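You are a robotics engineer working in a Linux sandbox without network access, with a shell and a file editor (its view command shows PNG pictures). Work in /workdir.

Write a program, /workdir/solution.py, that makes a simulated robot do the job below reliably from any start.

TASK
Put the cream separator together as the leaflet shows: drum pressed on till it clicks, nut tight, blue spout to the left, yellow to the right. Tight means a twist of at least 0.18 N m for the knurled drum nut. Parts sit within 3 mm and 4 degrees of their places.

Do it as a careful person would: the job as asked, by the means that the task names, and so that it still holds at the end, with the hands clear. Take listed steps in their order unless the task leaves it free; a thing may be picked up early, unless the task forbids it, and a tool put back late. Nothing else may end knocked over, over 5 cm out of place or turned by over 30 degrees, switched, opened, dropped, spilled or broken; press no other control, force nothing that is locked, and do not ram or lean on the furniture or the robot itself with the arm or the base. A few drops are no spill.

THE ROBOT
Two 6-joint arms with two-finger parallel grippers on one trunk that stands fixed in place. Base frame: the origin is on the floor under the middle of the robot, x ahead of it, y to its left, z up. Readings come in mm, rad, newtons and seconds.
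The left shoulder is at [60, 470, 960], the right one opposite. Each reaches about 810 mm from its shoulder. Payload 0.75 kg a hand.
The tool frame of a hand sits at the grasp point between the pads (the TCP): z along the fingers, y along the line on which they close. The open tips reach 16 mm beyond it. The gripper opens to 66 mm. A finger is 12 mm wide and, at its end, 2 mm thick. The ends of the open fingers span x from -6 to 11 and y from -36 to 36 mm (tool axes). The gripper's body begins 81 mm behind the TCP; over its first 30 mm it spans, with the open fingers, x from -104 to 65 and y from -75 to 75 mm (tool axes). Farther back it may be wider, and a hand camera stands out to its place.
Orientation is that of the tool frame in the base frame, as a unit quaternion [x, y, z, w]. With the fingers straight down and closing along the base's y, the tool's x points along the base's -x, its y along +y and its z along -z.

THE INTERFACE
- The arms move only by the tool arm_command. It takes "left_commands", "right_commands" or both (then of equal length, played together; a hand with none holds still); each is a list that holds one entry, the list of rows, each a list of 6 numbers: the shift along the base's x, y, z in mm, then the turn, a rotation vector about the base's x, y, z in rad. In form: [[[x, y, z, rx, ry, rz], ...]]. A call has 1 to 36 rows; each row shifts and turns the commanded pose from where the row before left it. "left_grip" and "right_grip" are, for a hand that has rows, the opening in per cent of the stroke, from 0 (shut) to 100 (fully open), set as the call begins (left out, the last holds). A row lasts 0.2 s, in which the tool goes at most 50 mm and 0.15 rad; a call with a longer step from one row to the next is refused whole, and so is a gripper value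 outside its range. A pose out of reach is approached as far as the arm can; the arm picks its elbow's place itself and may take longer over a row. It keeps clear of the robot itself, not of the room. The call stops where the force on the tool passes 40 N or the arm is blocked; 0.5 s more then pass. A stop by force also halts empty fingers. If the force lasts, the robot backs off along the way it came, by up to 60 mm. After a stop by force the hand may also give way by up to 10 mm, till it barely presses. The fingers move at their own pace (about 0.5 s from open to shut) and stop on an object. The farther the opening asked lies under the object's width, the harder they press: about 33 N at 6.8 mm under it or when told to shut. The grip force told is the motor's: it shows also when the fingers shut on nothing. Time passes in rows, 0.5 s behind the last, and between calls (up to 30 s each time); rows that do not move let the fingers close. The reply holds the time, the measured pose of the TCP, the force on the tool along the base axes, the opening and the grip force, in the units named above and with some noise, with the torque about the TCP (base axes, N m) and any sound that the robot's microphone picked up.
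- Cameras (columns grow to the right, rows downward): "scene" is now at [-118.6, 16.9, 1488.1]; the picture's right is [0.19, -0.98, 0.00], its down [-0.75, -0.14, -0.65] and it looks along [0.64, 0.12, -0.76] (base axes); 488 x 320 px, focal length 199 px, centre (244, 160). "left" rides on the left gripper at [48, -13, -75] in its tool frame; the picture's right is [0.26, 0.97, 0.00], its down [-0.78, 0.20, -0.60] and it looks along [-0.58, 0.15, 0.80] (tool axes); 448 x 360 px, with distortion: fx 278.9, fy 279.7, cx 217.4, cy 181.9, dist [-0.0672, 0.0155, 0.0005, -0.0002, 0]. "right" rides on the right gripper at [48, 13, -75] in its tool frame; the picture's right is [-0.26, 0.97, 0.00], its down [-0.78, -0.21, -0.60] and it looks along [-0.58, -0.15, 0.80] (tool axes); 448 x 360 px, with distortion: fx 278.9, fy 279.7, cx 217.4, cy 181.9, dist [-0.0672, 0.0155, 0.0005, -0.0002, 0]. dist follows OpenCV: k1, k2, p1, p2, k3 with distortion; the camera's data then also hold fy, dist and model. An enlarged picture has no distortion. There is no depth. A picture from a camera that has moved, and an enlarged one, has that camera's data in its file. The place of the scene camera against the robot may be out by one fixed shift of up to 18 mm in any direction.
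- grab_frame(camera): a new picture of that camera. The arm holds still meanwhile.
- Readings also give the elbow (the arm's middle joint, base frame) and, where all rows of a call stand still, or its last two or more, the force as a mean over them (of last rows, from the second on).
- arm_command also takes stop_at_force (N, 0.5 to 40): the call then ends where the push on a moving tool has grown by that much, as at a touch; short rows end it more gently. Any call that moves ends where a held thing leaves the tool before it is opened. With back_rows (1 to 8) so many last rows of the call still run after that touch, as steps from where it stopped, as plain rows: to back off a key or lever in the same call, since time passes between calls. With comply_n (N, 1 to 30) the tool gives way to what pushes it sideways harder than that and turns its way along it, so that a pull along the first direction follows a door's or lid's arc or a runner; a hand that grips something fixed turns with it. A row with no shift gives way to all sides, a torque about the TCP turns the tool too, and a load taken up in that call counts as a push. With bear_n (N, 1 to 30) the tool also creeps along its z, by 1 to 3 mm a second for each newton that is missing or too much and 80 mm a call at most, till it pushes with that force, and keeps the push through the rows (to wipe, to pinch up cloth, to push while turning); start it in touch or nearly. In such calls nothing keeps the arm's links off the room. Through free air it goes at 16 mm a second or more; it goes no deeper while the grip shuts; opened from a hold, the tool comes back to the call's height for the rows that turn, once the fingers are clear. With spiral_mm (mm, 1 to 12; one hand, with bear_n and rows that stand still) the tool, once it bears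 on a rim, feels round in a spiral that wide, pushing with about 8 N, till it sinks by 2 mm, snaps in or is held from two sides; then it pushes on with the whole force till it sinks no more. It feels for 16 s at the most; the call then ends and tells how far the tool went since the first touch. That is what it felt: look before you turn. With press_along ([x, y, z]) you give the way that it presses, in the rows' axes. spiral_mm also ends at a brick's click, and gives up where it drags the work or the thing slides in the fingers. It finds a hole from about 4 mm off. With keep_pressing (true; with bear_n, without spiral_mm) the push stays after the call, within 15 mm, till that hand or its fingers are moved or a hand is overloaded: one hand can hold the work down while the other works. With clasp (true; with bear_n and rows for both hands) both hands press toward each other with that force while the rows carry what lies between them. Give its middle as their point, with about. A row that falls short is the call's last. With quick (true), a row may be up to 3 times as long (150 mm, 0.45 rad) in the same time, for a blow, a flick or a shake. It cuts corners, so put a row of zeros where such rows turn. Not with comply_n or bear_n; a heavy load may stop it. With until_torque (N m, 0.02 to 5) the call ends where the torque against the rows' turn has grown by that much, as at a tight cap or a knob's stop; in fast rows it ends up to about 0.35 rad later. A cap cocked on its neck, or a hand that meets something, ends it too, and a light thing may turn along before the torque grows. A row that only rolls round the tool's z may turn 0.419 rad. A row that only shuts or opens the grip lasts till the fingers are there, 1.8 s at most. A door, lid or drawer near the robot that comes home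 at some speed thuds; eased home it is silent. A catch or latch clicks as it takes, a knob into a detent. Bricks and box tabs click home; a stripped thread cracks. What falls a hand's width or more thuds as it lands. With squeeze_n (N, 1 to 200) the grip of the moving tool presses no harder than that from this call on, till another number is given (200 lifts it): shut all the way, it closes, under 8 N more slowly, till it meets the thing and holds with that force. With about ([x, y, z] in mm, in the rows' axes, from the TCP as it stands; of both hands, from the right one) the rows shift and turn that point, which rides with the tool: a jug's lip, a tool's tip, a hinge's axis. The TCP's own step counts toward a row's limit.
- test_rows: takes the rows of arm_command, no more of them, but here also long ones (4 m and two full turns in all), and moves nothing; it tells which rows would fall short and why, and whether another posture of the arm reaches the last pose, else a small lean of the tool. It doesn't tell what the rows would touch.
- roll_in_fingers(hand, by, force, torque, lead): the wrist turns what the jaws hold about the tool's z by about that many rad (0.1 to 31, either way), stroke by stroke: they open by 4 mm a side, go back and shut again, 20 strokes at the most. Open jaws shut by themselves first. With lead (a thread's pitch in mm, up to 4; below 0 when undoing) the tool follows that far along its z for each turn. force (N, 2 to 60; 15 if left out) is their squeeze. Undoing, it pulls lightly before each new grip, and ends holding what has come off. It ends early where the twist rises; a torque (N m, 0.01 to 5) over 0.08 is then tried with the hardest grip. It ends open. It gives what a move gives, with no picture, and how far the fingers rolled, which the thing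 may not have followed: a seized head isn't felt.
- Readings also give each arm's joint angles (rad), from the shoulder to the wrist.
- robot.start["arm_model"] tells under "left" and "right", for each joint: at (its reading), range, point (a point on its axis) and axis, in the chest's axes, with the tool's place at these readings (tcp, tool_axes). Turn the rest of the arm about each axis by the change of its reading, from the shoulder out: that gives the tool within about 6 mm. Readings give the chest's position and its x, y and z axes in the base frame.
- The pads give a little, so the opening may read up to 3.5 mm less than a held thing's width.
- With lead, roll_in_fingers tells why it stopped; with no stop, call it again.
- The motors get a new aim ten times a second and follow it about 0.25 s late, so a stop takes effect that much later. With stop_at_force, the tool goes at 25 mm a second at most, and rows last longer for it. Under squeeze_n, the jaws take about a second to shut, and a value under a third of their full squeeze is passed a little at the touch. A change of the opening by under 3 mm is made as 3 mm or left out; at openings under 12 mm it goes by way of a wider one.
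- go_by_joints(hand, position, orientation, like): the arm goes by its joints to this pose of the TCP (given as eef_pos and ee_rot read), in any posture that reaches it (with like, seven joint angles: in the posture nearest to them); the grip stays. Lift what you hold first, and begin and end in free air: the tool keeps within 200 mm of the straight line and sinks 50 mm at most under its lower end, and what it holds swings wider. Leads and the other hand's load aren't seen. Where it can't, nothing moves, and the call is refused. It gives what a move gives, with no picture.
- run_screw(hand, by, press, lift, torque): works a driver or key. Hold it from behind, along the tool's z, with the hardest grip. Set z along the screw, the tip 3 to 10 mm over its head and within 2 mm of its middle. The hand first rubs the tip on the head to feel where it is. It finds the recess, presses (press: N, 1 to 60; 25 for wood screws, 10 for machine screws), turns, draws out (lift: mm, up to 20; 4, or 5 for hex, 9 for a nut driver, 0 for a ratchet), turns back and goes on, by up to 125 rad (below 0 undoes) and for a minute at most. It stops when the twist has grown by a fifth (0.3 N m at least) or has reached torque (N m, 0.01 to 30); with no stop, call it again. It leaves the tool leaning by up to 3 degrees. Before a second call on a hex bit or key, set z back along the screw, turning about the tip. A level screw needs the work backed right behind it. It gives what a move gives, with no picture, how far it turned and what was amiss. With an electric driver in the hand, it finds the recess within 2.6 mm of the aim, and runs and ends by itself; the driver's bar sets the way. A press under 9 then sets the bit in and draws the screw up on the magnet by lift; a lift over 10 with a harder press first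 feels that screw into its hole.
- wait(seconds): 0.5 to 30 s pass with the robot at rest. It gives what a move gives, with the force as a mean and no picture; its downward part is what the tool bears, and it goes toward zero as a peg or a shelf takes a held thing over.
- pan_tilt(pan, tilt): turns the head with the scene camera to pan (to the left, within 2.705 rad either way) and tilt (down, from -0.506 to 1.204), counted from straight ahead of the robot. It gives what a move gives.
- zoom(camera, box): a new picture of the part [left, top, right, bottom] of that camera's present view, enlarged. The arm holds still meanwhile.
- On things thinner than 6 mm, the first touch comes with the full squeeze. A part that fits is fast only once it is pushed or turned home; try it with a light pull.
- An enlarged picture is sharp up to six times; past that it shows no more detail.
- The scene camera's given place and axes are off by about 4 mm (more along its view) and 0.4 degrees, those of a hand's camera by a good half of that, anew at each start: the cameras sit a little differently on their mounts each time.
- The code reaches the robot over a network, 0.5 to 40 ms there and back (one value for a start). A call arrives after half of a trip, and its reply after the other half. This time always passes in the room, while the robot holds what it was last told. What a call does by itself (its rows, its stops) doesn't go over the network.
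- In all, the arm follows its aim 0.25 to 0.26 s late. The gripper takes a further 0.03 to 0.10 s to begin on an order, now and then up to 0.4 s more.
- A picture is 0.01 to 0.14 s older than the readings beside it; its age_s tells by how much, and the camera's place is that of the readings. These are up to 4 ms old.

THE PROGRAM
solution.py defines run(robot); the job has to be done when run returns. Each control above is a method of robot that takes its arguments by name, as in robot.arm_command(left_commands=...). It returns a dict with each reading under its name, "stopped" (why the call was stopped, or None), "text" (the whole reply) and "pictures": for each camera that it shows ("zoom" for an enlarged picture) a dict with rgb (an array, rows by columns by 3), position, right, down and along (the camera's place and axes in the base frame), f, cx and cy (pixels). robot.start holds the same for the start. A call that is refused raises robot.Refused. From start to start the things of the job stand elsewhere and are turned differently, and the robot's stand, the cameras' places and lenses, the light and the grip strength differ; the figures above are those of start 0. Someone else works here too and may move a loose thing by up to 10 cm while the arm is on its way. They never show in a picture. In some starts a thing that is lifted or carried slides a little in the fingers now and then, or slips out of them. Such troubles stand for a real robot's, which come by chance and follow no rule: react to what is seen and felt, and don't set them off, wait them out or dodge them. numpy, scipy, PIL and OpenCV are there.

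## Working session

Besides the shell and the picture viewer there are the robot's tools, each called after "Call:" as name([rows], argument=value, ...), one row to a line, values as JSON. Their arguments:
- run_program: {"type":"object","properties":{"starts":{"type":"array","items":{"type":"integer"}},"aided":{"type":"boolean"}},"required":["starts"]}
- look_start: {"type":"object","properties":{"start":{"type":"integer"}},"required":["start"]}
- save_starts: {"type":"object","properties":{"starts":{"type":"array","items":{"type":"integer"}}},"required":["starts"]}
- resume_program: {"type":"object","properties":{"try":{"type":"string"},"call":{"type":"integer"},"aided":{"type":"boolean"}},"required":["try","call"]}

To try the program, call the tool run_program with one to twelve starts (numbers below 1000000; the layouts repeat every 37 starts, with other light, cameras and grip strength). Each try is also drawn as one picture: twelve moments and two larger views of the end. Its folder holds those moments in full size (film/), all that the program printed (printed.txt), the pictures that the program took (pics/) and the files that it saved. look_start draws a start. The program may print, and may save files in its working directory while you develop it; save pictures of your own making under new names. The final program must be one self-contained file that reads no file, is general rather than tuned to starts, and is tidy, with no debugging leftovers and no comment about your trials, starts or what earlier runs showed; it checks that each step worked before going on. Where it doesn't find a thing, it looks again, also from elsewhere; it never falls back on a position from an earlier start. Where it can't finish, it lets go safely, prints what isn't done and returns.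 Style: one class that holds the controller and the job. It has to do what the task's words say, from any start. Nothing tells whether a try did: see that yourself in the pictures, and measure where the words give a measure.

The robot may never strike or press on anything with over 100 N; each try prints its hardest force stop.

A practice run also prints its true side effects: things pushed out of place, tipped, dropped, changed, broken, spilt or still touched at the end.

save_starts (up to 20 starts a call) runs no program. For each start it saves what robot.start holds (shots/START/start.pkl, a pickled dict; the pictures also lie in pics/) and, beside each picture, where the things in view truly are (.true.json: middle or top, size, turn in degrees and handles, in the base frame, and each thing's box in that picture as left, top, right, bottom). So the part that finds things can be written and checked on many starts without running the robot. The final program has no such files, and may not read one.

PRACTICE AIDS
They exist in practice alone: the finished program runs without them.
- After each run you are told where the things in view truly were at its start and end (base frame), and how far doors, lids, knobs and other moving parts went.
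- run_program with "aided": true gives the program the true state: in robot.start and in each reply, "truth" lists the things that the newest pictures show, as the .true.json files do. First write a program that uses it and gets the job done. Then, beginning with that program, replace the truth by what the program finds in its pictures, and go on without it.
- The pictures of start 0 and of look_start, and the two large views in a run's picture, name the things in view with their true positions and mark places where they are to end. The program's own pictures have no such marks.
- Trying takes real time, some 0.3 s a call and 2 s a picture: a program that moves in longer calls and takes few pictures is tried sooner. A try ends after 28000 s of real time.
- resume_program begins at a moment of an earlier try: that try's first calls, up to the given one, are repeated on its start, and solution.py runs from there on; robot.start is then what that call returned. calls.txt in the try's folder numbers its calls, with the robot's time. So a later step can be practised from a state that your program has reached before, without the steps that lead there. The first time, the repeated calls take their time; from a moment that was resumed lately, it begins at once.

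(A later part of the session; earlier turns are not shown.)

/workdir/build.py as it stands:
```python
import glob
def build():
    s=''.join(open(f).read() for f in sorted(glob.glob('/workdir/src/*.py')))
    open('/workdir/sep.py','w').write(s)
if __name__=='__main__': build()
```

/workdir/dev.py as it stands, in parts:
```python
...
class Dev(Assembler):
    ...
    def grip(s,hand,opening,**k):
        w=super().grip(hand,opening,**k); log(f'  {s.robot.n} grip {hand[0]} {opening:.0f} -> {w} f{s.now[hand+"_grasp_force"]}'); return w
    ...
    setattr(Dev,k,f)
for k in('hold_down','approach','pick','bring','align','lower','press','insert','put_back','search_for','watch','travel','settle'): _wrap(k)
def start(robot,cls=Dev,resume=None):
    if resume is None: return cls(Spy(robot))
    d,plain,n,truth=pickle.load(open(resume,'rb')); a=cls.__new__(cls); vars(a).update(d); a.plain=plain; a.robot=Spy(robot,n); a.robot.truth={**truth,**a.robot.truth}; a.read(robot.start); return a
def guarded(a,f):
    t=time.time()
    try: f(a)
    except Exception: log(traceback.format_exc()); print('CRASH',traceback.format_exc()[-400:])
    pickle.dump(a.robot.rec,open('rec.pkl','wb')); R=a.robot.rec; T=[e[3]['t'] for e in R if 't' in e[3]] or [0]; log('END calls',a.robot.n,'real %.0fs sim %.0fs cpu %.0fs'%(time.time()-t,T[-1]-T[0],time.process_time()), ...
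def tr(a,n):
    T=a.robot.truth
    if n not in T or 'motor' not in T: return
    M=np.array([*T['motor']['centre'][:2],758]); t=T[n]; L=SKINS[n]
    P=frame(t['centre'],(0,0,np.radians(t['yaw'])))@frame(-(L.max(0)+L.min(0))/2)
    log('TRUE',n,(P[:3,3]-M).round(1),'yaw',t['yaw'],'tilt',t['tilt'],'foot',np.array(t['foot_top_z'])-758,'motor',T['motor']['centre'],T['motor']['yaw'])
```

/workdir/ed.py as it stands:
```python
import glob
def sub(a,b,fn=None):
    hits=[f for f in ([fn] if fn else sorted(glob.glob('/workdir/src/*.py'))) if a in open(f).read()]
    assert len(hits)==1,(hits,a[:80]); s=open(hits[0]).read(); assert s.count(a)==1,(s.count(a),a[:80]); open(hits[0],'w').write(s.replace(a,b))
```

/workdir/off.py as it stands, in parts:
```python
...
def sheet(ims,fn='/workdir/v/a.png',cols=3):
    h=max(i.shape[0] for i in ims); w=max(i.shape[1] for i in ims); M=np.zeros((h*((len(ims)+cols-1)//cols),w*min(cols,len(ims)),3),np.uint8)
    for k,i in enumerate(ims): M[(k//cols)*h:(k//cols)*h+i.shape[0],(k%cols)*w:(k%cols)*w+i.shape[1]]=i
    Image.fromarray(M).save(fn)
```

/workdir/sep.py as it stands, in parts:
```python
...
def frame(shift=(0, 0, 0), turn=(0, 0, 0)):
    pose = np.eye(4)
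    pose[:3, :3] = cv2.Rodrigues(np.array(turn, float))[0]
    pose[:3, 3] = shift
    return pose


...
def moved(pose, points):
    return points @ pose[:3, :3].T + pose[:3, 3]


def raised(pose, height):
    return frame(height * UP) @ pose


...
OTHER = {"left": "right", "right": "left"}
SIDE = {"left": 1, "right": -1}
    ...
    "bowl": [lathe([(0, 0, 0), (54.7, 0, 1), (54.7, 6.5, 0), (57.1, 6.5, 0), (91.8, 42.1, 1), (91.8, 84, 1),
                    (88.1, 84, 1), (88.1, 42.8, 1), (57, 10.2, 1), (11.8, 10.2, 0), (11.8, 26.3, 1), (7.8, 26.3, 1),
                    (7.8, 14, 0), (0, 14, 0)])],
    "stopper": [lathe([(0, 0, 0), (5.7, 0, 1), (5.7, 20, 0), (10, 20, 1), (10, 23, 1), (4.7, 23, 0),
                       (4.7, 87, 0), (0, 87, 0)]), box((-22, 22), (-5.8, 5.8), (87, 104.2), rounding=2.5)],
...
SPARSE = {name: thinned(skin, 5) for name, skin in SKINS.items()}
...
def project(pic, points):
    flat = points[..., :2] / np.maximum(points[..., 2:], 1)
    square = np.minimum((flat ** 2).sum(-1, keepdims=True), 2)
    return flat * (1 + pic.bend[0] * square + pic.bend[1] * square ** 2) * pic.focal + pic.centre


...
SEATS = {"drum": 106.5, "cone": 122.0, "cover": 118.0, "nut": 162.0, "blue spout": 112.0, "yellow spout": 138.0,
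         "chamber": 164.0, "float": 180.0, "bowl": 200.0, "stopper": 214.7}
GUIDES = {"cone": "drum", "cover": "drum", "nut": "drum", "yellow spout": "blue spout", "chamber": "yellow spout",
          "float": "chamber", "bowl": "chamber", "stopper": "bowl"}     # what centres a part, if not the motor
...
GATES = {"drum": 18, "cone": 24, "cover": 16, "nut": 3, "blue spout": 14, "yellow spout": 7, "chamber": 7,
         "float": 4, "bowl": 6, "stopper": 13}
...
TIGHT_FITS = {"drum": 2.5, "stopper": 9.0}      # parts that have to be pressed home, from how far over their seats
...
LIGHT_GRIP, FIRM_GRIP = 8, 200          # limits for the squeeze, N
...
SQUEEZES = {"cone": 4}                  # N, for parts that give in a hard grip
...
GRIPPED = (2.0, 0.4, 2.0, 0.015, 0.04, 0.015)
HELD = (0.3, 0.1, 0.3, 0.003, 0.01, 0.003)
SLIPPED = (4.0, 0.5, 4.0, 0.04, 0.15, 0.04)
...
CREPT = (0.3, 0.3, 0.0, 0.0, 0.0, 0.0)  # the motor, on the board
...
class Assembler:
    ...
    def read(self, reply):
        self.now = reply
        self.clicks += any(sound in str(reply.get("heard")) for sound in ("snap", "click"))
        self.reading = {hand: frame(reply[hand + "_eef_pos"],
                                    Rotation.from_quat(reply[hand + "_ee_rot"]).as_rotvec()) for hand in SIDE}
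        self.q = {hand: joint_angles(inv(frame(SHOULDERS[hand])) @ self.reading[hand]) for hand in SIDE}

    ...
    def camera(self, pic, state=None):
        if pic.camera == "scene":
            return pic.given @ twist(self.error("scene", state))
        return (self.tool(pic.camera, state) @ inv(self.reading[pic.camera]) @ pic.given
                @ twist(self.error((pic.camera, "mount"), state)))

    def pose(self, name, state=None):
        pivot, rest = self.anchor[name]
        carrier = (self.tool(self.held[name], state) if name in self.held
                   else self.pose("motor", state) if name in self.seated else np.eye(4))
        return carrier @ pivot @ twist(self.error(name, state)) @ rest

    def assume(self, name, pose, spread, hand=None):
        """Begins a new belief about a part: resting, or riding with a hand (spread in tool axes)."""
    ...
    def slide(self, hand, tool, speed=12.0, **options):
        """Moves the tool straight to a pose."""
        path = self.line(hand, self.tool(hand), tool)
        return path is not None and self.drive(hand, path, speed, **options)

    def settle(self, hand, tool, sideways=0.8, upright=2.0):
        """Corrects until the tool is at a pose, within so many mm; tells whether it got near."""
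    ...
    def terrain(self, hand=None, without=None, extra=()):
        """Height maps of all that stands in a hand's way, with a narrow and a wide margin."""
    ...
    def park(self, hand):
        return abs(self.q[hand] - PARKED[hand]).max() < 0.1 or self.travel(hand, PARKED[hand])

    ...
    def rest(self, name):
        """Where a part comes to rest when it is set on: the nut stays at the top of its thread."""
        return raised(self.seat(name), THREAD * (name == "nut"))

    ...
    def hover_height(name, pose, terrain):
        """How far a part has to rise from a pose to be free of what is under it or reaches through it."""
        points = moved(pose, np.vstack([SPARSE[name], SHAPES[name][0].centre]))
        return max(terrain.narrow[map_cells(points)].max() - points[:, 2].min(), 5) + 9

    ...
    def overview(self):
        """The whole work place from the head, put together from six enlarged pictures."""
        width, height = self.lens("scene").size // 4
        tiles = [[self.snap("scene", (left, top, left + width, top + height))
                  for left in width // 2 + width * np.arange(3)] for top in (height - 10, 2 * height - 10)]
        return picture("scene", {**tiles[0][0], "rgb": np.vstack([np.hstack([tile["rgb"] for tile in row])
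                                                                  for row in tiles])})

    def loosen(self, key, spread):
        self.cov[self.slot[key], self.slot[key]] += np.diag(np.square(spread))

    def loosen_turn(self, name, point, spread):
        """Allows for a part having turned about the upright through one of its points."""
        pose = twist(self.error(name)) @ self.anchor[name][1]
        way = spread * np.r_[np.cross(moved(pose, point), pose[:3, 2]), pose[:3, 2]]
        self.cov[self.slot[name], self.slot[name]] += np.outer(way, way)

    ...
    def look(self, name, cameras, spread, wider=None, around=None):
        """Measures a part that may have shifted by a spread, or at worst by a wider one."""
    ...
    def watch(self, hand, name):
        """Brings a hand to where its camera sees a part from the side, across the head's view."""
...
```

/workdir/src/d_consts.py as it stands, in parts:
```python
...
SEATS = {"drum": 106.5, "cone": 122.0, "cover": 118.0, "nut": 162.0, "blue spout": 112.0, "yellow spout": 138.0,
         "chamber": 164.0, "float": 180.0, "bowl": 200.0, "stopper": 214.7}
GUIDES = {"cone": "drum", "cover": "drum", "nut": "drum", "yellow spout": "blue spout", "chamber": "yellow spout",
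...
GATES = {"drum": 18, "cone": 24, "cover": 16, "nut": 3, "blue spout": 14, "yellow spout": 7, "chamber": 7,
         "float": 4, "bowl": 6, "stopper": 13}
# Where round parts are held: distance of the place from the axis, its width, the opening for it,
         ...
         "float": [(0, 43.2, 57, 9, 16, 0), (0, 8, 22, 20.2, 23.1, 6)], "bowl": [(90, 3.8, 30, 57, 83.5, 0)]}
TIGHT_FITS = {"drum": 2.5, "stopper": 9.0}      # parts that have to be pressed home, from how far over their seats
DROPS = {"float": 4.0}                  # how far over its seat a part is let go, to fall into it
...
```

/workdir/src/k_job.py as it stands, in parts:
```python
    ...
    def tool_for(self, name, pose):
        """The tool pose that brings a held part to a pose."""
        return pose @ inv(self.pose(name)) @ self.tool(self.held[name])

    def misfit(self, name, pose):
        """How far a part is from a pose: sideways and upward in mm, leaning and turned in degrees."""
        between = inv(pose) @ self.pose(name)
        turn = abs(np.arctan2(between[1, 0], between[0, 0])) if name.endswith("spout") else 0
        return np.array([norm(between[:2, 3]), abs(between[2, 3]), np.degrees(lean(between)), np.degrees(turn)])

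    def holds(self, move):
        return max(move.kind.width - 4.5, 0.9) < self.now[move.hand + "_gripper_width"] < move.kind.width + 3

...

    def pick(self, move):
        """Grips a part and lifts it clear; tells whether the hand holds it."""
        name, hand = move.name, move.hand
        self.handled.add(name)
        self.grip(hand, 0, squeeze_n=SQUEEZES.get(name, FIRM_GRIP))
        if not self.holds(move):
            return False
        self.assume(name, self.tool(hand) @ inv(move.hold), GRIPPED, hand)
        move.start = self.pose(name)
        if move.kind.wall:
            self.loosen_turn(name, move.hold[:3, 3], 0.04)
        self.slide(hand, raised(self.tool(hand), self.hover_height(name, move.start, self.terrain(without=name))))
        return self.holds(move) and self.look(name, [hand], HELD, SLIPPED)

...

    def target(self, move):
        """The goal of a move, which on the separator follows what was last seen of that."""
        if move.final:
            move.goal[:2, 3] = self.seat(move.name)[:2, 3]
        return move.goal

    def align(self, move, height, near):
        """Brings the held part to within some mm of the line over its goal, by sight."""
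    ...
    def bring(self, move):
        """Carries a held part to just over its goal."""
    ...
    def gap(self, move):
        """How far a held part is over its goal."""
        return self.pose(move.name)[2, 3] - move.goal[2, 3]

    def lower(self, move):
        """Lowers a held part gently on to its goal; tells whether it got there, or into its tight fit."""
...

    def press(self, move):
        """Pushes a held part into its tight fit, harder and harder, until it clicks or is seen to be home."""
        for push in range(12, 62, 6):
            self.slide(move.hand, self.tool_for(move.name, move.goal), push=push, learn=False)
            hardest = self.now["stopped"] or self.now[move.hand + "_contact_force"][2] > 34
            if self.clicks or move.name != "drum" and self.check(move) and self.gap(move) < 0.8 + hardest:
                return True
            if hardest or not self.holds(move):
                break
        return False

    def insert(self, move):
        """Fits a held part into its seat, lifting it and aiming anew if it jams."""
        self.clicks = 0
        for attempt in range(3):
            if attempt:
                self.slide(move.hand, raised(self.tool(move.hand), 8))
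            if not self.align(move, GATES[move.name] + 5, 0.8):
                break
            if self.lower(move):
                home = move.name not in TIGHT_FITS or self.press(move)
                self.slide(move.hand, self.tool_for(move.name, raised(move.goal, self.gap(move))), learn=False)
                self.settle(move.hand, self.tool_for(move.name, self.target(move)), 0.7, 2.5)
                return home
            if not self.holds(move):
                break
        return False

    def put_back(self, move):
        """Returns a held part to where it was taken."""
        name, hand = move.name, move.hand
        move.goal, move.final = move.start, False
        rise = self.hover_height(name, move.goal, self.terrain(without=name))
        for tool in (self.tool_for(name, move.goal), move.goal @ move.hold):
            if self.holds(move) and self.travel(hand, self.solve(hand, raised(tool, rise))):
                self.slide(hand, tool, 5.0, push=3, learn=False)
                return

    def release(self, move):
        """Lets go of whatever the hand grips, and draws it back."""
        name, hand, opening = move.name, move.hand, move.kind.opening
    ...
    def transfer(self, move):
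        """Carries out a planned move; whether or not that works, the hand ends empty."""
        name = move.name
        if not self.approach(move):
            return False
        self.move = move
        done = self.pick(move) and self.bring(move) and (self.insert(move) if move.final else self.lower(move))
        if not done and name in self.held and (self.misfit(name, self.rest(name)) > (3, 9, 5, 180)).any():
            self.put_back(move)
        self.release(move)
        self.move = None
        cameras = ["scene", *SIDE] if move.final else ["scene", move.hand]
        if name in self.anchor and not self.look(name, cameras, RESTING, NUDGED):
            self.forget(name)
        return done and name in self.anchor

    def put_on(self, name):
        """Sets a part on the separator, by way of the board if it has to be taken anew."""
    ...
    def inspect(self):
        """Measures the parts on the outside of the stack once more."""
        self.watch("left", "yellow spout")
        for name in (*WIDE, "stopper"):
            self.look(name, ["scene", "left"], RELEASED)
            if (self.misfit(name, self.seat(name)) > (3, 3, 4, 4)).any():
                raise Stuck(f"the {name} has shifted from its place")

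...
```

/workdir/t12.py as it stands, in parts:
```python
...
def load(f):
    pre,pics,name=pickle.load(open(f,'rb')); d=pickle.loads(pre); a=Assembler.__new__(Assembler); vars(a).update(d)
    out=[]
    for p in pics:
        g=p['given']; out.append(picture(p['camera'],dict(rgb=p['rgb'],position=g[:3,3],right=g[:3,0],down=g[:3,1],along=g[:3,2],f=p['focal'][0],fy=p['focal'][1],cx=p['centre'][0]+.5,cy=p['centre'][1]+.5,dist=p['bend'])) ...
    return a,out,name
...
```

```bash
cd /workdir; python - <<'E'
from t12 import *
ims=[]
for tag in ('0783','0791','0803','0822'):
    a,pics,_=load(f'runs/033_start39/ov/{tag}.pkl')
    for p in pics:
        if p.camera=='left':
            u=project(p,moved(inv(a.camera(p)),moved(a.pose('bowl'),np.array([[0,0,30.]]))))[0].astype(int)
            im=np.pad(cv2.resize(p.rgb,None,fx=3,fy=3,interpolation=cv2.INTER_CUBIC),((250,250),(250,250),(0,0)))[3*u[1]+30:3*u[1]+470,3*u[0]+30:3*u[0]+470][::-1,::-1]
            ims.append(im)
    for p in pics:
        if p.camera=='scene':
            u=project(p,moved(inv(a.camera(p)),moved(a.pose('bowl'),np.array([[0,0,30.]]))))[0].astype(int)
            ims.append(np.pad(cv2.resize(p.rgb,None,fx=3,fy=3,interpolation=cv2.INTER_CUBIC),((250,250),(250,250),(0,0)))[3*u[1]+30:3*u[1]+470,3*u[0]+30:3*u[0]+470])
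sheet(ims[0::2]+ims[1::2],cols=4)
E
ls v; grep -l -r "leaflet" --include=*.py . | head; ls runs/00[2-8]*/pics | head -60
```

```text
a.png
b.png
p0.txt
p1.txt
./src/b_shapes.py
./src/d_consts.py
./src/j_look.py
./t4.py
./t14.py
./sep.py
./sf.py
./runs/004_start0/solution.py
./old/src_2100/b_shapes.py
./old/src_2100/d_consts.py
runs/002_start1/pics:
000_left.json
000_left.png
000_right.json
000_right.png
000_scene.json
000_scene.png

runs/004_start0/pics:
000_left.json
000_left.png
000_right.json
000_right.png
000_scene.json
000_scene.png
002_scene.json
002_scene.png
003_zoom.json
003_zoom.png
004_zoom.json
004_zoom.png
005_zoom.json
005_zoom.png
006_zoom.json
006_zoom.png
007_zoom.json
007_zoom.png
008_zoom.json
008_zoom.png

runs/005_start0/pics:
000_left.json
000_left.png
000_right.json
000_right.png
000_scene.json
000_scene.png

runs/006_start0/pics:
000_left.json
000_left.png
000_right.json
000_right.png
000_scene.json
000_scene.png
003_scene.json
003_scene.png
004_zoom.json
004_zoom.png
005_zoom.json
005_zoom.png
006_zoom.json
006_zoom.png
007_zoom.json
007_zoom.png
009_right.json
009_right.png
011_right.json
011_right.png
014_right.json
```

View /workdir/v/a.png

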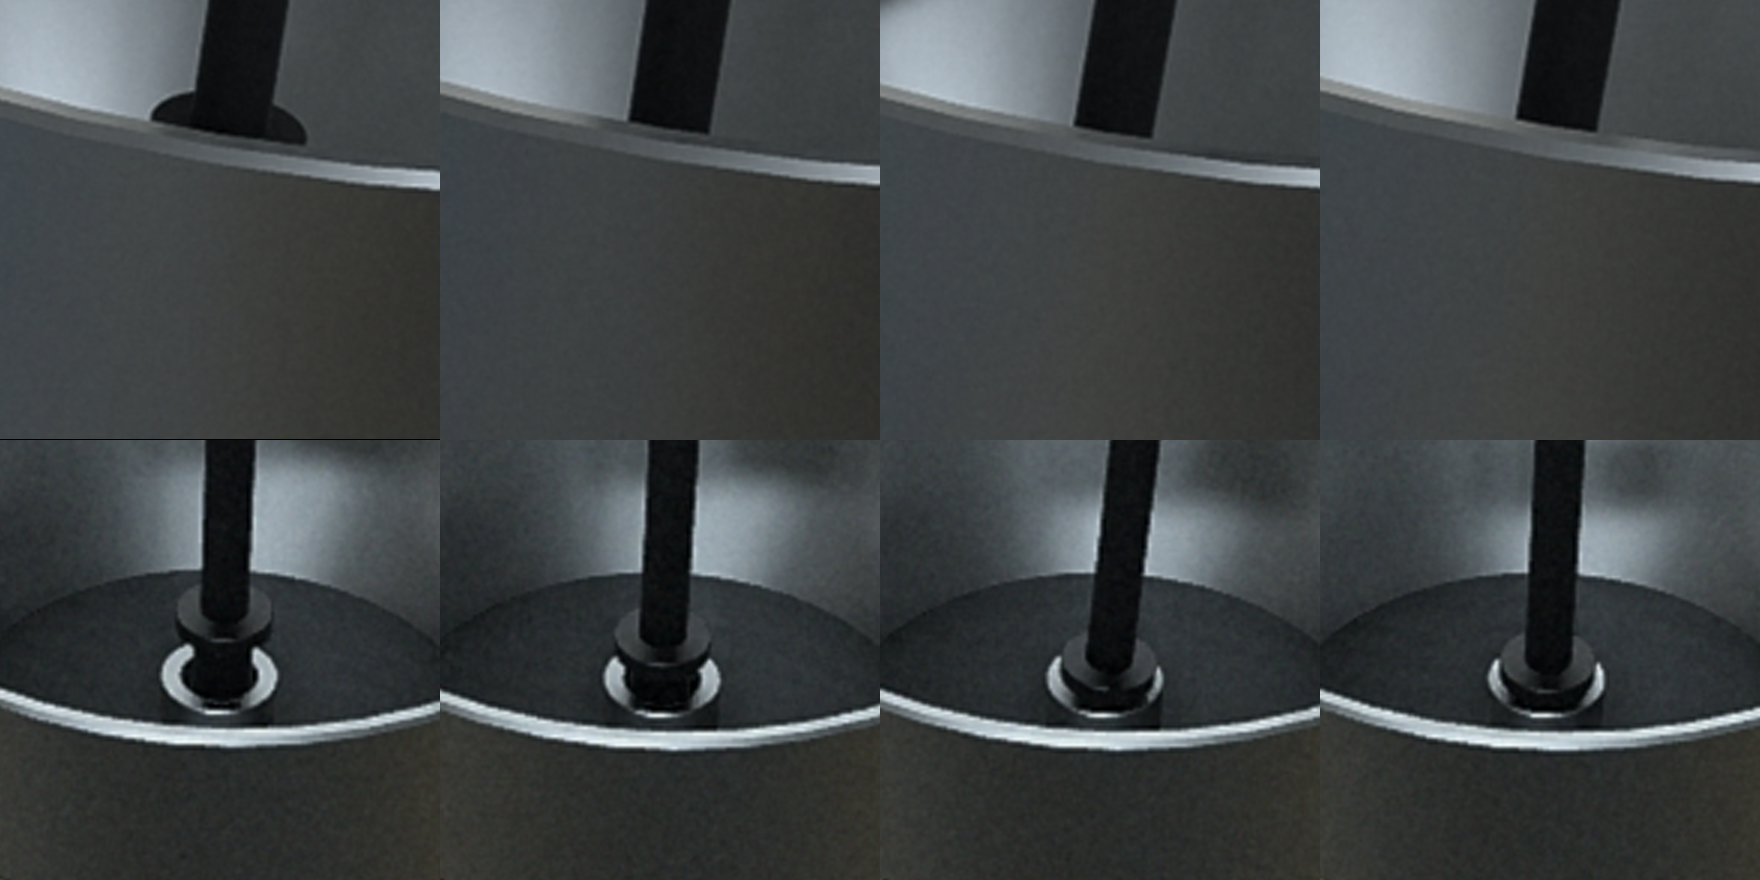

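```bash
cd /workdir; PYTHONPATH=. python - <<'E'
from ed import sub
sub('"stopper": 214.7}','"stopper": 208.5}')
sub('"bowl": 6, "stopper": 13}','"bowl": 6, "stopper": 18}')
sub('TIGHT_FITS = {"drum": 2.5, "stopper": 9.0}      #','TIGHT_FITS = {"drum": 2.5, "stopper": 15.0}     #')
sub('''(11.8, 26.3, 1), (7.8, 26.3, 1),
                    (7.8, 14, 0), (0, 14, 0)])],''','''(11.8, 26.3, 1), (7.8, 26.3, 1),
                    (7.8, 8, 0), (0, 8, 0)])],''')
sub('''[(0, 0, 0), (5.7, 0, 1), (5.7, 20, 0), (10, 20, 1), (10, 23, 1), (4.7, 23, 0),''','''[(0, 0, 0), (5.7, 0, 1), (5.7, 18.5, 0), (10, 18.5, 1), (10, 22.3, 1), (4.7, 22.3, 0),''')
s=open('src/k_job.py').read()
i=s.index('    def pick(self'); j=s.index('    def target(self')
s=s[:i]+'''    def take(self, move):
        """Grips a part; tells whether the hand holds it."""
        name, hand = move.name, move.hand
        self.handled.add(name)
        self.grip(hand, 0, squeeze_n=SQUEEZES.get(name, FIRM_GRIP))
        if not self.holds(move):
            return False
        self.assume(name, self.tool(hand) @ inv(move.hold), GRIPPED, hand)
        move.start = self.pose(name)
        if move.kind.wall:
            self.loosen_turn(name, move.hold[:3, 3], 0.04)
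        return True

    def lift(self, move):
        """Lifts a gripped part clear; tells whether it came along."""
        rise = self.hover_height(move.name, move.start, self.terrain(without=move.name))
        self.slide(move.hand, raised(self.tool(move.hand), rise))
        return self.holds(move) and self.look(move.name, [move.hand], HELD, SLIPPED)

    def check(self, move):
        """Measures a held part against its goal; tells whether the hand still has it."""
        for name in {"motor", GUIDES.get(move.name, "motor")} & {"motor", *self.seated}:
            self.loosen(name, CREPT)
        cameras = ["scene", *SIDE] if move.final else ["scene", move.hand]
        return self.holds(move) and self.look(move.name, cameras, HELD, SLIPPED, moved(move.goal, SPARSE[move.name]))

'''+s[j:]
i=s.index('    def press(self'); j=s.index('    def put_back(self')
s=s[:i]+'''    def press(self, move):
        """Pushes a held part into its tight fit, harder and harder, until it clicks or is seen to be home."""
        name, hand, offset = move.name, move.hand, np.zeros(3)
        for push in range(12, 62, 6):
            before, tool = self.gap(move), self.tool_for(name, self.target(move))
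            self.slide(hand, frame(offset) @ tool, push=push, learn=False)
            offset[:2] += 0.7 * (tool - self.tool(hand))[:2, 3]
            hardest = self.now["stopped"] or self.now[hand + "_contact_force"][2] > 34
            if name == "drum":
                home = self.clicks > 0
            else:
                home = self.check(move) and self.gap(move) < 2.0 and (hardest or self.gap(move) > before - 0.8)
            if home or hardest or not self.holds(move):
                break
        return home

    def finish(self, move):
        """Presses a lowered part home if it fits tightly, takes the push off and centres it."""
        home = move.name not in TIGHT_FITS or self.press(move)
        self.slide(move.hand, self.tool_for(move.name, raised(move.goal, self.gap(move))), learn=False)
        self.settle(move.hand, self.tool_for(move.name, raised(self.target(move), self.gap(move) / 2)), 0.7, 2.5)
        return home

    def insert(self, move):
        """Fits a held part into its seat, lifting it and aiming anew if it jams."""
        for attempt in range(3):
            if attempt:
                self.slide(move.hand, raised(self.tool(move.hand), 8))
            if not self.align(move, GATES[move.name] + 5, 0.8):
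                break
            if self.lower(move):
                return self.finish(move)
            if not self.holds(move):
                break
        return False

    def entered(self, name):
        """Whether a part stands in its seat or is on the way down into it."""
        return (self.misfit(name, self.rest(name))[:3] < (4, TIGHT_FITS.get(name, 0) + 3, 5)).all()

'''+s[j:]
open('src/k_job.py','w').write(s)
sub('''        done = self.pick(move) and self.bring(move) and (self.insert(move) if move.final else self.lower(move))
        if not done and name in self.held and (self.misfit(name, self.rest(name)) > (3, 9, 5, 180)).any():
''','''        if name in TIGHT_FITS and move.final and self.entered(name):
            self.watch(OTHER[move.hand], name)
            done = self.take(move) and self.check(move) and self.finish(move)
        else:
            done = (self.take(move) and self.lift(move) and self.bring(move)
                    and (self.insert(move) if move.final else self.lower(move)))
        if not done and name in self.held and not self.entered(name):
''')
E
grep -n "clicks" src/*.py; sed -i "s/'approach','pick','bring'/'approach','take','lift','finish','bring'/" dev.py; python build.py
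cat > solution.py <<'E'
import sys; sys.path.insert(0,'/workdir')
from dev import *
def job(a):
    a.put_on('stopper'); a.inspect(); a.park('left'); a.park('right'); a.overview(); [tr(a,n) for n in SEATS]
def run(robot): guarded(start(robot,Dev,'/workdir/runs/032_start39/ck_sto750.pkl'),job)
E
```

```text
src/e_state.py:18:        self.clicks = 0
src/e_state.py:33:        self.clicks += any(sound in str(reply.get("heard")) for sound in ("snap", "click"))
src/k_job.py:117:        """Pushes a held part into its tight fit, harder and harder, until it clicks or is seen to be home."""
src/k_job.py:125:                home = self.clicks > 0
```

```bash
cd /workdir && ls && ls runs | tail -8 && wc -l src/*.py sep.py && cat solution.py && cat full.py
```

```text
__pycache__
build.py
bundle.pkl
collect.py
dev.py
ed.py
ev.sh
fit0.py
fit1.py
fr4.py
full.py
jl.py
kin.py
lg.sh
lib0.py
mont.py
mosaic.py
nutlog.py
off.py
old
pics
runs
sep.py
sf.py
shapes0.py
shots
solution.py
src
start0
t1.py
t10.py
t11.py
t12.py
t13.py
t14.py
t15.py
t16.py
t17.py
t18.py
t2.py
t3.py
t4.py
t5.py
t6.py
t6b.py
t7.py
t8.py
t9.py
tab2.py
tq.py
trk.py
v
029_start9
030_start9
031_start5
032_start39
032_start42
032_start57
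032_start68
033_start39
   139 src/a_head.py
   170 src/b_shapes.py
   101 src/c_pictures.py
   100 src/d_consts.py
   108 src/e_state.py
   110 src/f_fit.py
   147 src/g_find.py
   146 src/h_motion.py
   120 src/i_plan.py
   218 src/j_look.py
   383 src/k_job.py
  1742 sep.py
  3484 total
import sys; sys.path.insert(0,'/workdir')
from dev import *
def job(a):
    a.put_on('stopper'); a.inspect(); a.park('left'); a.park('right'); a.overview(); [tr(a,n) for n in SEATS]
def run(robot): guarded(start(robot,Dev,'/workdir/runs/032_start39/ck_sto750.pkl'),job)
import sys; sys.path.insert(0,'/workdir')
from dev import *
def run(robot): guarded(start(robot),lambda a:a.run())
```

```bash
cd /workdir && cat src/k_job.py
```

```text
    # ------------------------------------------------------------ handling parts

    def tool_for(self, name, pose):
        """The tool pose that brings a held part to a pose."""
        return pose @ inv(self.pose(name)) @ self.tool(self.held[name])

    def misfit(self, name, pose):
        """How far a part is from a pose: sideways and upward in mm, leaning and turned in degrees."""
        between = inv(pose) @ self.pose(name)
        turn = abs(np.arctan2(between[1, 0], between[0, 0])) if name.endswith("spout") else 0
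        return np.array([norm(between[:2, 3]), abs(between[2, 3]), np.degrees(lean(between)), np.degrees(turn)])

    def holds(self, move):
        return max(move.kind.width - 4.5, 0.9) < self.now[move.hand + "_gripper_width"] < move.kind.width + 3

    def way_out(self, move, tool):
        part = moved(self.pose(move.name), DENSE[move.name]) if move.name in self.anchor else np.zeros((1, 3))
        return self.way_in(move.hand, tool, move.kind, self.terrain(without=move.name), part)

    def withdraw(self, move):
        """Draws the open hand back from a part."""
        outside = self.way_out(move, self.tool(move.hand))
        self.slide(move.hand, raised(self.tool(move.hand), 35) if outside is None else outside)

    def approach(self, move):
        """Brings the open hand to the planned grip, by sight; fails if the part isn't where it was."""
        name, hand = move.name, move.hand
        self.park(OTHER[hand])
        outside = self.way_out(move, move.start @ move.tool)
        if outside is None or not self.travel(hand, self.solve(hand, outside), move.kind.opening):
            return False
        outside = inv(move.start) @ outside
        for share in (0.65, 1.0):
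            if not self.look(name, [hand], RESTING, NUDGED):
                self.forget(name)
                return False
            if self.misfit(name, move.start)[0] > 9:
                return False
            self.slide(hand, self.pose(name) @ outside @ twist(share * untwist(inv(outside) @ move.tool)))
        self.look(name, [hand], RESTING)
        return self.settle(hand, self.pose(name) @ move.tool)

    def take(self, move):
        """Grips a part; tells whether the hand holds it."""
        name, hand = move.name, move.hand
        self.handled.add(name)
        self.grip(hand, 0, squeeze_n=SQUEEZES.get(name, FIRM_GRIP))
        if not self.holds(move):
            return False
        self.assume(name, self.tool(hand) @ inv(move.hold), GRIPPED, hand)
        move.start = self.pose(name)
        if move.kind.wall:
            self.loosen_turn(name, move.hold[:3, 3], 0.04)
        return True

    def lift(self, move):
        """Lifts a gripped part clear; tells whether it came along."""
        rise = self.hover_height(move.name, move.start, self.terrain(without=move.name))
        self.slide(move.hand, raised(self.tool(move.hand), rise))
        return self.holds(move) and self.look(move.name, [move.hand], HELD, SLIPPED)

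    def check(self, move):
        """Measures a held part against its goal; tells whether the hand still has it."""
        for name in {"motor", GUIDES.get(move.name, "motor")} & {"motor", *self.seated}:
            self.loosen(name, CREPT)
        cameras = ["scene", *SIDE] if move.final else ["scene", move.hand]
        return self.holds(move) and self.look(move.name, cameras, HELD, SLIPPED, moved(move.goal, SPARSE[move.name]))

    def target(self, move):
        """The goal of a move, which on the separator follows what was last seen of that."""
        if move.final:
            move.goal[:2, 3] = self.seat(move.name)[:2, 3]
        return move.goal

    def align(self, move, height, near):
        """Brings the held part to within some mm of the line over its goal, by sight."""
        for _ in range(4):
            self.settle(move.hand, self.tool_for(move.name, raised(self.target(move), height)), near, 2.5)
            if not self.check(move):
                return False
            misfit = self.misfit(move.name, raised(self.target(move), height)) / (near + 0.3, 4, 1.8, 1.5)
            if misfit.max() < 1:
                break
        return misfit.max() < 2.5

    def bring(self, move):
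        """Carries a held part to just over its goal."""
        name, hand = move.name, move.hand
        rise = self.hover_height(name, move.goal, self.terrain(without=name))
        for _ in range(2):
            if self.travel(hand, self.solve(hand, self.tool_for(name, raised(move.goal, rise)))):
                break
            if not self.holds(move):
                return False
        else:
            return False
        if not move.final:
            return self.align(move, rise, 4.0)
        self.watch(OTHER[hand], name)
        return rise < GATES[name] + 13 or self.align(move, rise, 2.0)

    def gap(self, move):
        """How far a held part is over its goal."""
        return self.pose(move.name)[2, 3] - move.goal[2, 3]

    def lower(self, move):
        """Lowers a held part gently on to its goal; tells whether it got there, or into its tight fit."""
        for push in (0,) if move.name in DROPS and move.final else (4, 9):
            self.slide(move.hand, self.tool_for(move.name, self.target(move)), 5.0, push=push, learn=False)
            if not self.check(move):
                return False
            if self.gap(move) < (TIGHT_FITS.get(move.name, 2.0) if move.final and push else 3.5):
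                return True
        return False

    def press(self, move):
        """Pushes a held part into its tight fit, harder and harder, until it clicks or is seen to be home."""
        name, hand, offset = move.name, move.hand, np.zeros(3)
        for push in range(12, 62, 6):
            before, tool = self.gap(move), self.tool_for(name, self.target(move))
            self.slide(hand, frame(offset) @ tool, push=push, learn=False)
            offset[:2] += 0.7 * (tool - self.tool(hand))[:2, 3]
            hardest = self.now["stopped"] or self.now[hand + "_contact_force"][2] > 34
            if name == "drum":
                home = self.clicks > 0
            else:
                home = self.check(move) and self.gap(move) < 2.0 and (hardest or self.gap(move) > before - 0.8)
            if home or hardest or not self.holds(move):
                break
        return home

    def finish(self, move):
        """Presses a lowered part home if it fits tightly, takes the push off and centres it."""
        home = move.name not in TIGHT_FITS or self.press(move)
        self.slide(move.hand, self.tool_for(move.name, raised(move.goal, self.gap(move))), learn=False)
        self.settle(move.hand, self.tool_for(move.name, raised(self.target(move), self.gap(move) / 2)), 0.7, 2.5)
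        return home

    def insert(self, move):
        """Fits a held part into its seat, lifting it and aiming anew if it jams."""
        for attempt in range(3):
            if attempt:
                self.slide(move.hand, raised(self.tool(move.hand), 8))
            if not self.align(move, GATES[move.name] + 5, 0.8):
                break
            if self.lower(move):
                return self.finish(move)
            if not self.holds(move):
                break
        return False

    def entered(self, name):
        """Whether a part stands in its seat or is on the way down into it."""
        return (self.misfit(name, self.rest(name))[:3] < (4, TIGHT_FITS.get(name, 0) + 3, 5)).all()

    def put_back(self, move):
        """Returns a held part to where it was taken."""
        name, hand = move.name, move.hand
        move.goal, move.final = move.start, False
        rise = self.hover_height(name, move.goal, self.terrain(without=name))
        for tool in (self.tool_for(name, move.goal), move.goal @ move.hold):
            if self.holds(move) and self.travel(hand, self.solve(hand, raised(tool, rise))):
                self.slide(hand, tool, 5.0, push=3, learn=False)
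                return

    def release(self, move):
        """Lets go of whatever the hand grips, and draws it back."""
        name, hand, opening = move.name, move.hand, move.kind.opening
        if name in self.held and self.holds(move):
            self.assume(name, raised(self.pose(name), -DROPS.get(name, 0) * move.final), RELEASED)
            self.loosen_turn(name, np.zeros(3), 0.0 if name in ROUND else 0.02)
        else:
            self.forget(name)
        if self.grip(hand, opening, squeeze_n=FIRM_GRIP) < opening - 5:
            self.grip(hand, move.kind.width + 1)
            self.slide(hand, raised(self.tool(hand), 6))
            self.grip(hand, opening)
        self.withdraw(move)

    def transfer(self, move):
        """Carries out a planned move; whether or not that works, the hand ends empty."""
        name = move.name
        if not self.approach(move):
            return False
        self.move = move
        if name in TIGHT_FITS and move.final and self.entered(name):
            self.watch(OTHER[move.hand], name)
            done = self.take(move) and self.check(move) and self.finish(move)
        else:
            done = (self.take(move) and self.lift(move) and self.bring(move)
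                    and (self.insert(move) if move.final else self.lower(move)))
        if not done and name in self.held and not self.entered(name):
            self.put_back(move)
        self.release(move)
        self.move = None
        cameras = ["scene", *SIDE] if move.final else ["scene", move.hand]
        if name in self.anchor and not self.look(name, cameras, RESTING, NUDGED):
            self.forget(name)
        return done and name in self.anchor

    def put_on(self, name):
        """Sets a part on the separator, by way of the board if it has to be taken anew."""
        limit, failures = DIRECT, 0
        for _ in range(9):
            self.take_stock()
            move = self.plan(name, limit, whim=2.0 * failures) if name in self.anchor else None
            if move is None and self.search_for(name, self.overview()):
                move = self.plan(name, limit)
            if move is None:
                raise Stuck(f"no hand can bring the {name} to its place" if name in self.anchor
                            else f"the {name} was not found")
            if not self.transfer(move):
                failures += 1
            elif not move.final:
                limit = move.cost + 5
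            elif (self.misfit(name, self.rest(name)) < FIT).all():
                self.count_as_seated(name)
                return
        raise Stuck(f"the {name} could not be seated")

    def free_stopper(self):
        """Moves the stopper aside if the finished stack would bar the way to it."""
        self.take_stock()
        if "stopper" in self.anchor:
            stack = [moved(self.seat(name), DENSE[name]) for name in list(SEATS)[len(self.seated):-1]]
            late = self.plan("stopper", DIRECT, stack, stack)
            if late is None or late.cost > DIRECT + 6:
                early = self.plan("stopper", 0, (), stack)
                if early and (late is None or early.cost + 6 < late.cost):
                    self.transfer(early)

    # ------------------------------------------------------------ the nut

    def rim_holds(self, hand):
        """Tool poses, in the motor's axes, that lay the open fingers on its rim; the best come first."""
        motor, terrain, found = self.pose("motor"), self.terrain(hand, without="motor"), []
        points = self.hand_points(hand, STROKE)
        for swing, tilt in itertools.product(np.radians(np.arange(-10, 61, 10)), np.radians(np.arange(40, 66, 5))):
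            tool = (about(2, bearing(hand, motor) - SIDE[hand] * swing) @ frame(RIM_PLACE) @ tool_pointing(0, tilt)
                    @ frame(-FINGER_UNDERSIDE))
            low, high = (self.solve(hand, raised(motor @ tool, rise)) for rise in (0, 30))
            if max(strain(low), strain(high)) < np.inf and self.clearance(hand, low, points, terrain.narrow) > 4:
                found.append((strain(low) - 2.5 * swing + 8 * (tilt - 0.95) ** 2, tool))
        return [tool for _, tool in sorted(found, key=lambda entry: entry[0])]

    def hold_down(self, hand):
        """Presses the motor on to the board, so that it doesn't turn with the nut; tells whether that worked."""
        for tool in self.rim_holds(hand)[:4]:
            if self.travel(hand, self.solve(hand, raised(self.pose("motor") @ tool, 30)), STROKE):
                self.look("motor", [hand], CREPT)
                self.settle(hand, raised(self.pose("motor") @ tool, 12), 1.2, 2.5)
                for push in (HOLD_DOWN / 3, HOLD_DOWN):
                    self.slide(hand, self.pose("motor") @ tool, 5.0, push=push, learn=False)
                return True
        return False

    def widest_stroke(self, hands):
        """The hand, the grip and the headings, clockwise, that turn the nut farthest in one go."""
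        seat, found = self.seat("nut"), []
        terrains = {hand: self.terrain(hand, without="nut") for hand in hands}
        for hand, kind in itertools.product(hands, grips_of("nut")[4:10]):
            points, terrain = self.hand_points(hand, kind.opening)[::3], terrains[hand]
            headings = bearing(hand, seat) + np.radians(np.arange(90, -91, -5))
            low, high = (self.solve(hand, frame(seat[:3, 3] + rise * UP) @ about(2, headings) @ kind.tools[0])
                         for rise in (0, 12))
            good = [max(strain(a), strain(b)) < 4.5 and self.clearance(hand, a, points, terrain.narrow) > 0
                    for a, b in zip(low, high)]
            runs = [[i for i, _ in run] for fine, run in itertools.groupby(enumerate(good), lambda e: e[1]) if fine]
            if runs:
                found.append(Record(name="nut", hand=hand, kind=kind, headings=headings[max(runs, key=len)]))
        return max(found, key=lambda stroke: len(stroke.headings) - stroke.kind.cost, default=None)

    def arc(self, stroke):
        """Joint angles that take a hand round the nut."""
        place = frame(self.pose("nut")[:3, 3] + UP)
        return self.solve(stroke.hand, place @ about(2, stroke.headings) @ stroke.kind.tools[0])

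    def go_round(self, stroke, index):
        """Takes the open hand round the nut to one of the stroke's headings."""
        arc = self.arc(stroke)
        here = np.argmin(norm(arc - self.q[stroke.hand], axis=1))
        self.drive(stroke.hand, arc[np.linspace(here, index, abs(index - here) + 1).round().astype(int)])

    def sight_nut(self, hand):
        """Measures the nut and the drum under it; tells whether they were seen."""
        self.loosen("motor", CREPT)
        return any(self.look("nut", cameras, SCREWED, around=moved(self.pose("cover"), SPARSE["cover"]))
                   for cameras in ([hand], ["scene", *SIDE]))

    def thread_left(self):
        return self.pose("nut")[2, 3] - self.seat("nut")[2, 3]

    def turn_nut(self, stroke, first, last, squeeze):
        """Grips the nut and turns it from one heading to another; gives the twist felt there, or None if it fails."""
        hand = stroke.hand
        self.go_round(stroke, first)
        if not self.sight_nut(hand):
            return None
        path = self.arc(stroke)[first:last + 1]
        self.settle(hand, self.links(hand, path[0])[5], 1.2, 1.8)
        self.grip(hand, 0, squeeze_n=squeeze)
        turned = self.holds(stroke) and self.drive(hand, path[1:], push=2, learn=False)
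        felt = self.now[hand + "_moment"][2]
        self.grip(hand, stroke.kind.opening)
        return felt if turned else None

    def screw_down(self, stroke):
        """Runs the nut down with a light grip and, near its seat, tries a firm one; tells whether it is tight."""
        last = len(stroke.headings) - 1
        short = max(last // 2 - 3, 0), min(last // 2 + 3, last)
        for index in short:
            self.go_round(stroke, index)
        friction = self.now[stroke.hand + "_moment"][2]
        descent = PITCH * np.ptp(stroke.headings) / (2 * PI)
        for _ in range(int((1.3 * self.thread_left() + 2) / descent)):
            if self.turn_nut(stroke, 0, last, LIGHT_GRIP) is None:
                break
            if self.thread_left() < 1.0 + descent and all(
                    (self.turn_nut(stroke, *short, FIRM_GRIP) or 0) - friction > TIGHT for _ in range(2)):
                return True
        return False

    def tighten(self):
        """Screws the nut tight with one hand while the other holds the motor down."""
        tight = False
        for attempt in range(4):
            for hand in SIDE:
                self.park(hand)
            if attempt:
                self.take_stock()
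                self.look("nut", ["scene"], (0, 0, 2, 0, 0, 0))
            if tight or attempt == 3:
                break
            stroke = self.widest_stroke(SIDE)
            if stroke and self.hold_down(OTHER[stroke.hand]):
                stroke = self.widest_stroke([stroke.hand])
            if stroke is None:
                raise Stuck("no hand can turn the nut")
            hand, middle = stroke.hand, len(stroke.headings) // 2
            outside = self.way_out(stroke, self.links(hand, self.arc(stroke)[middle])[5])
            if outside is not None and self.travel(hand, self.solve(hand, outside), stroke.kind.opening):
                if self.sight_nut(hand) and self.slide(hand, self.links(hand, self.arc(stroke)[middle])[5]):
                    tight = self.screw_down(stroke)
                    self.go_round(stroke, middle)
                self.withdraw(stroke)
        if not tight:
            raise Stuck("the nut could not be made tight")

    # ------------------------------------------------------------ the whole job

    def inspect(self):
        """Measures the parts on the outside of the stack once more."""
        self.watch("left", "yellow spout")
        for name in (*WIDE, "stopper"):
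            self.look(name, ["scene", "left"], RELEASED)
            if (self.misfit(name, self.seat(name)) > (3, 3, 4, 4)).any():
                raise Stuck(f"the {name} has shifted from its place")

    def run(self):
        try:
            self.survey()
            for name in SEATS:
                if name in ("drum", "blue spout"):
                    self.free_stopper()
                self.put_on(name)
                if name == "nut":
                    self.tighten()
                    heading = self.motor_heading()
                    self.facing = heading - np.clip(heading / 2, -0.03, 0.03)
            self.inspect()
            print("The separator is put together.")
        except (Stuck, self.robot.Refused) as trouble:
            print(f"Not done: {trouble}. Still loose: {', '.join(n for n in SEATS if n not in self.seated) or 'none'}.")
            if self.move:
                if self.move.name in self.held:
                    self.put_back(self.move)
                self.release(self.move)
        for hand in SIDE:
            self.park(hand)


def run(robot):
    Assembler(robot).run()
```

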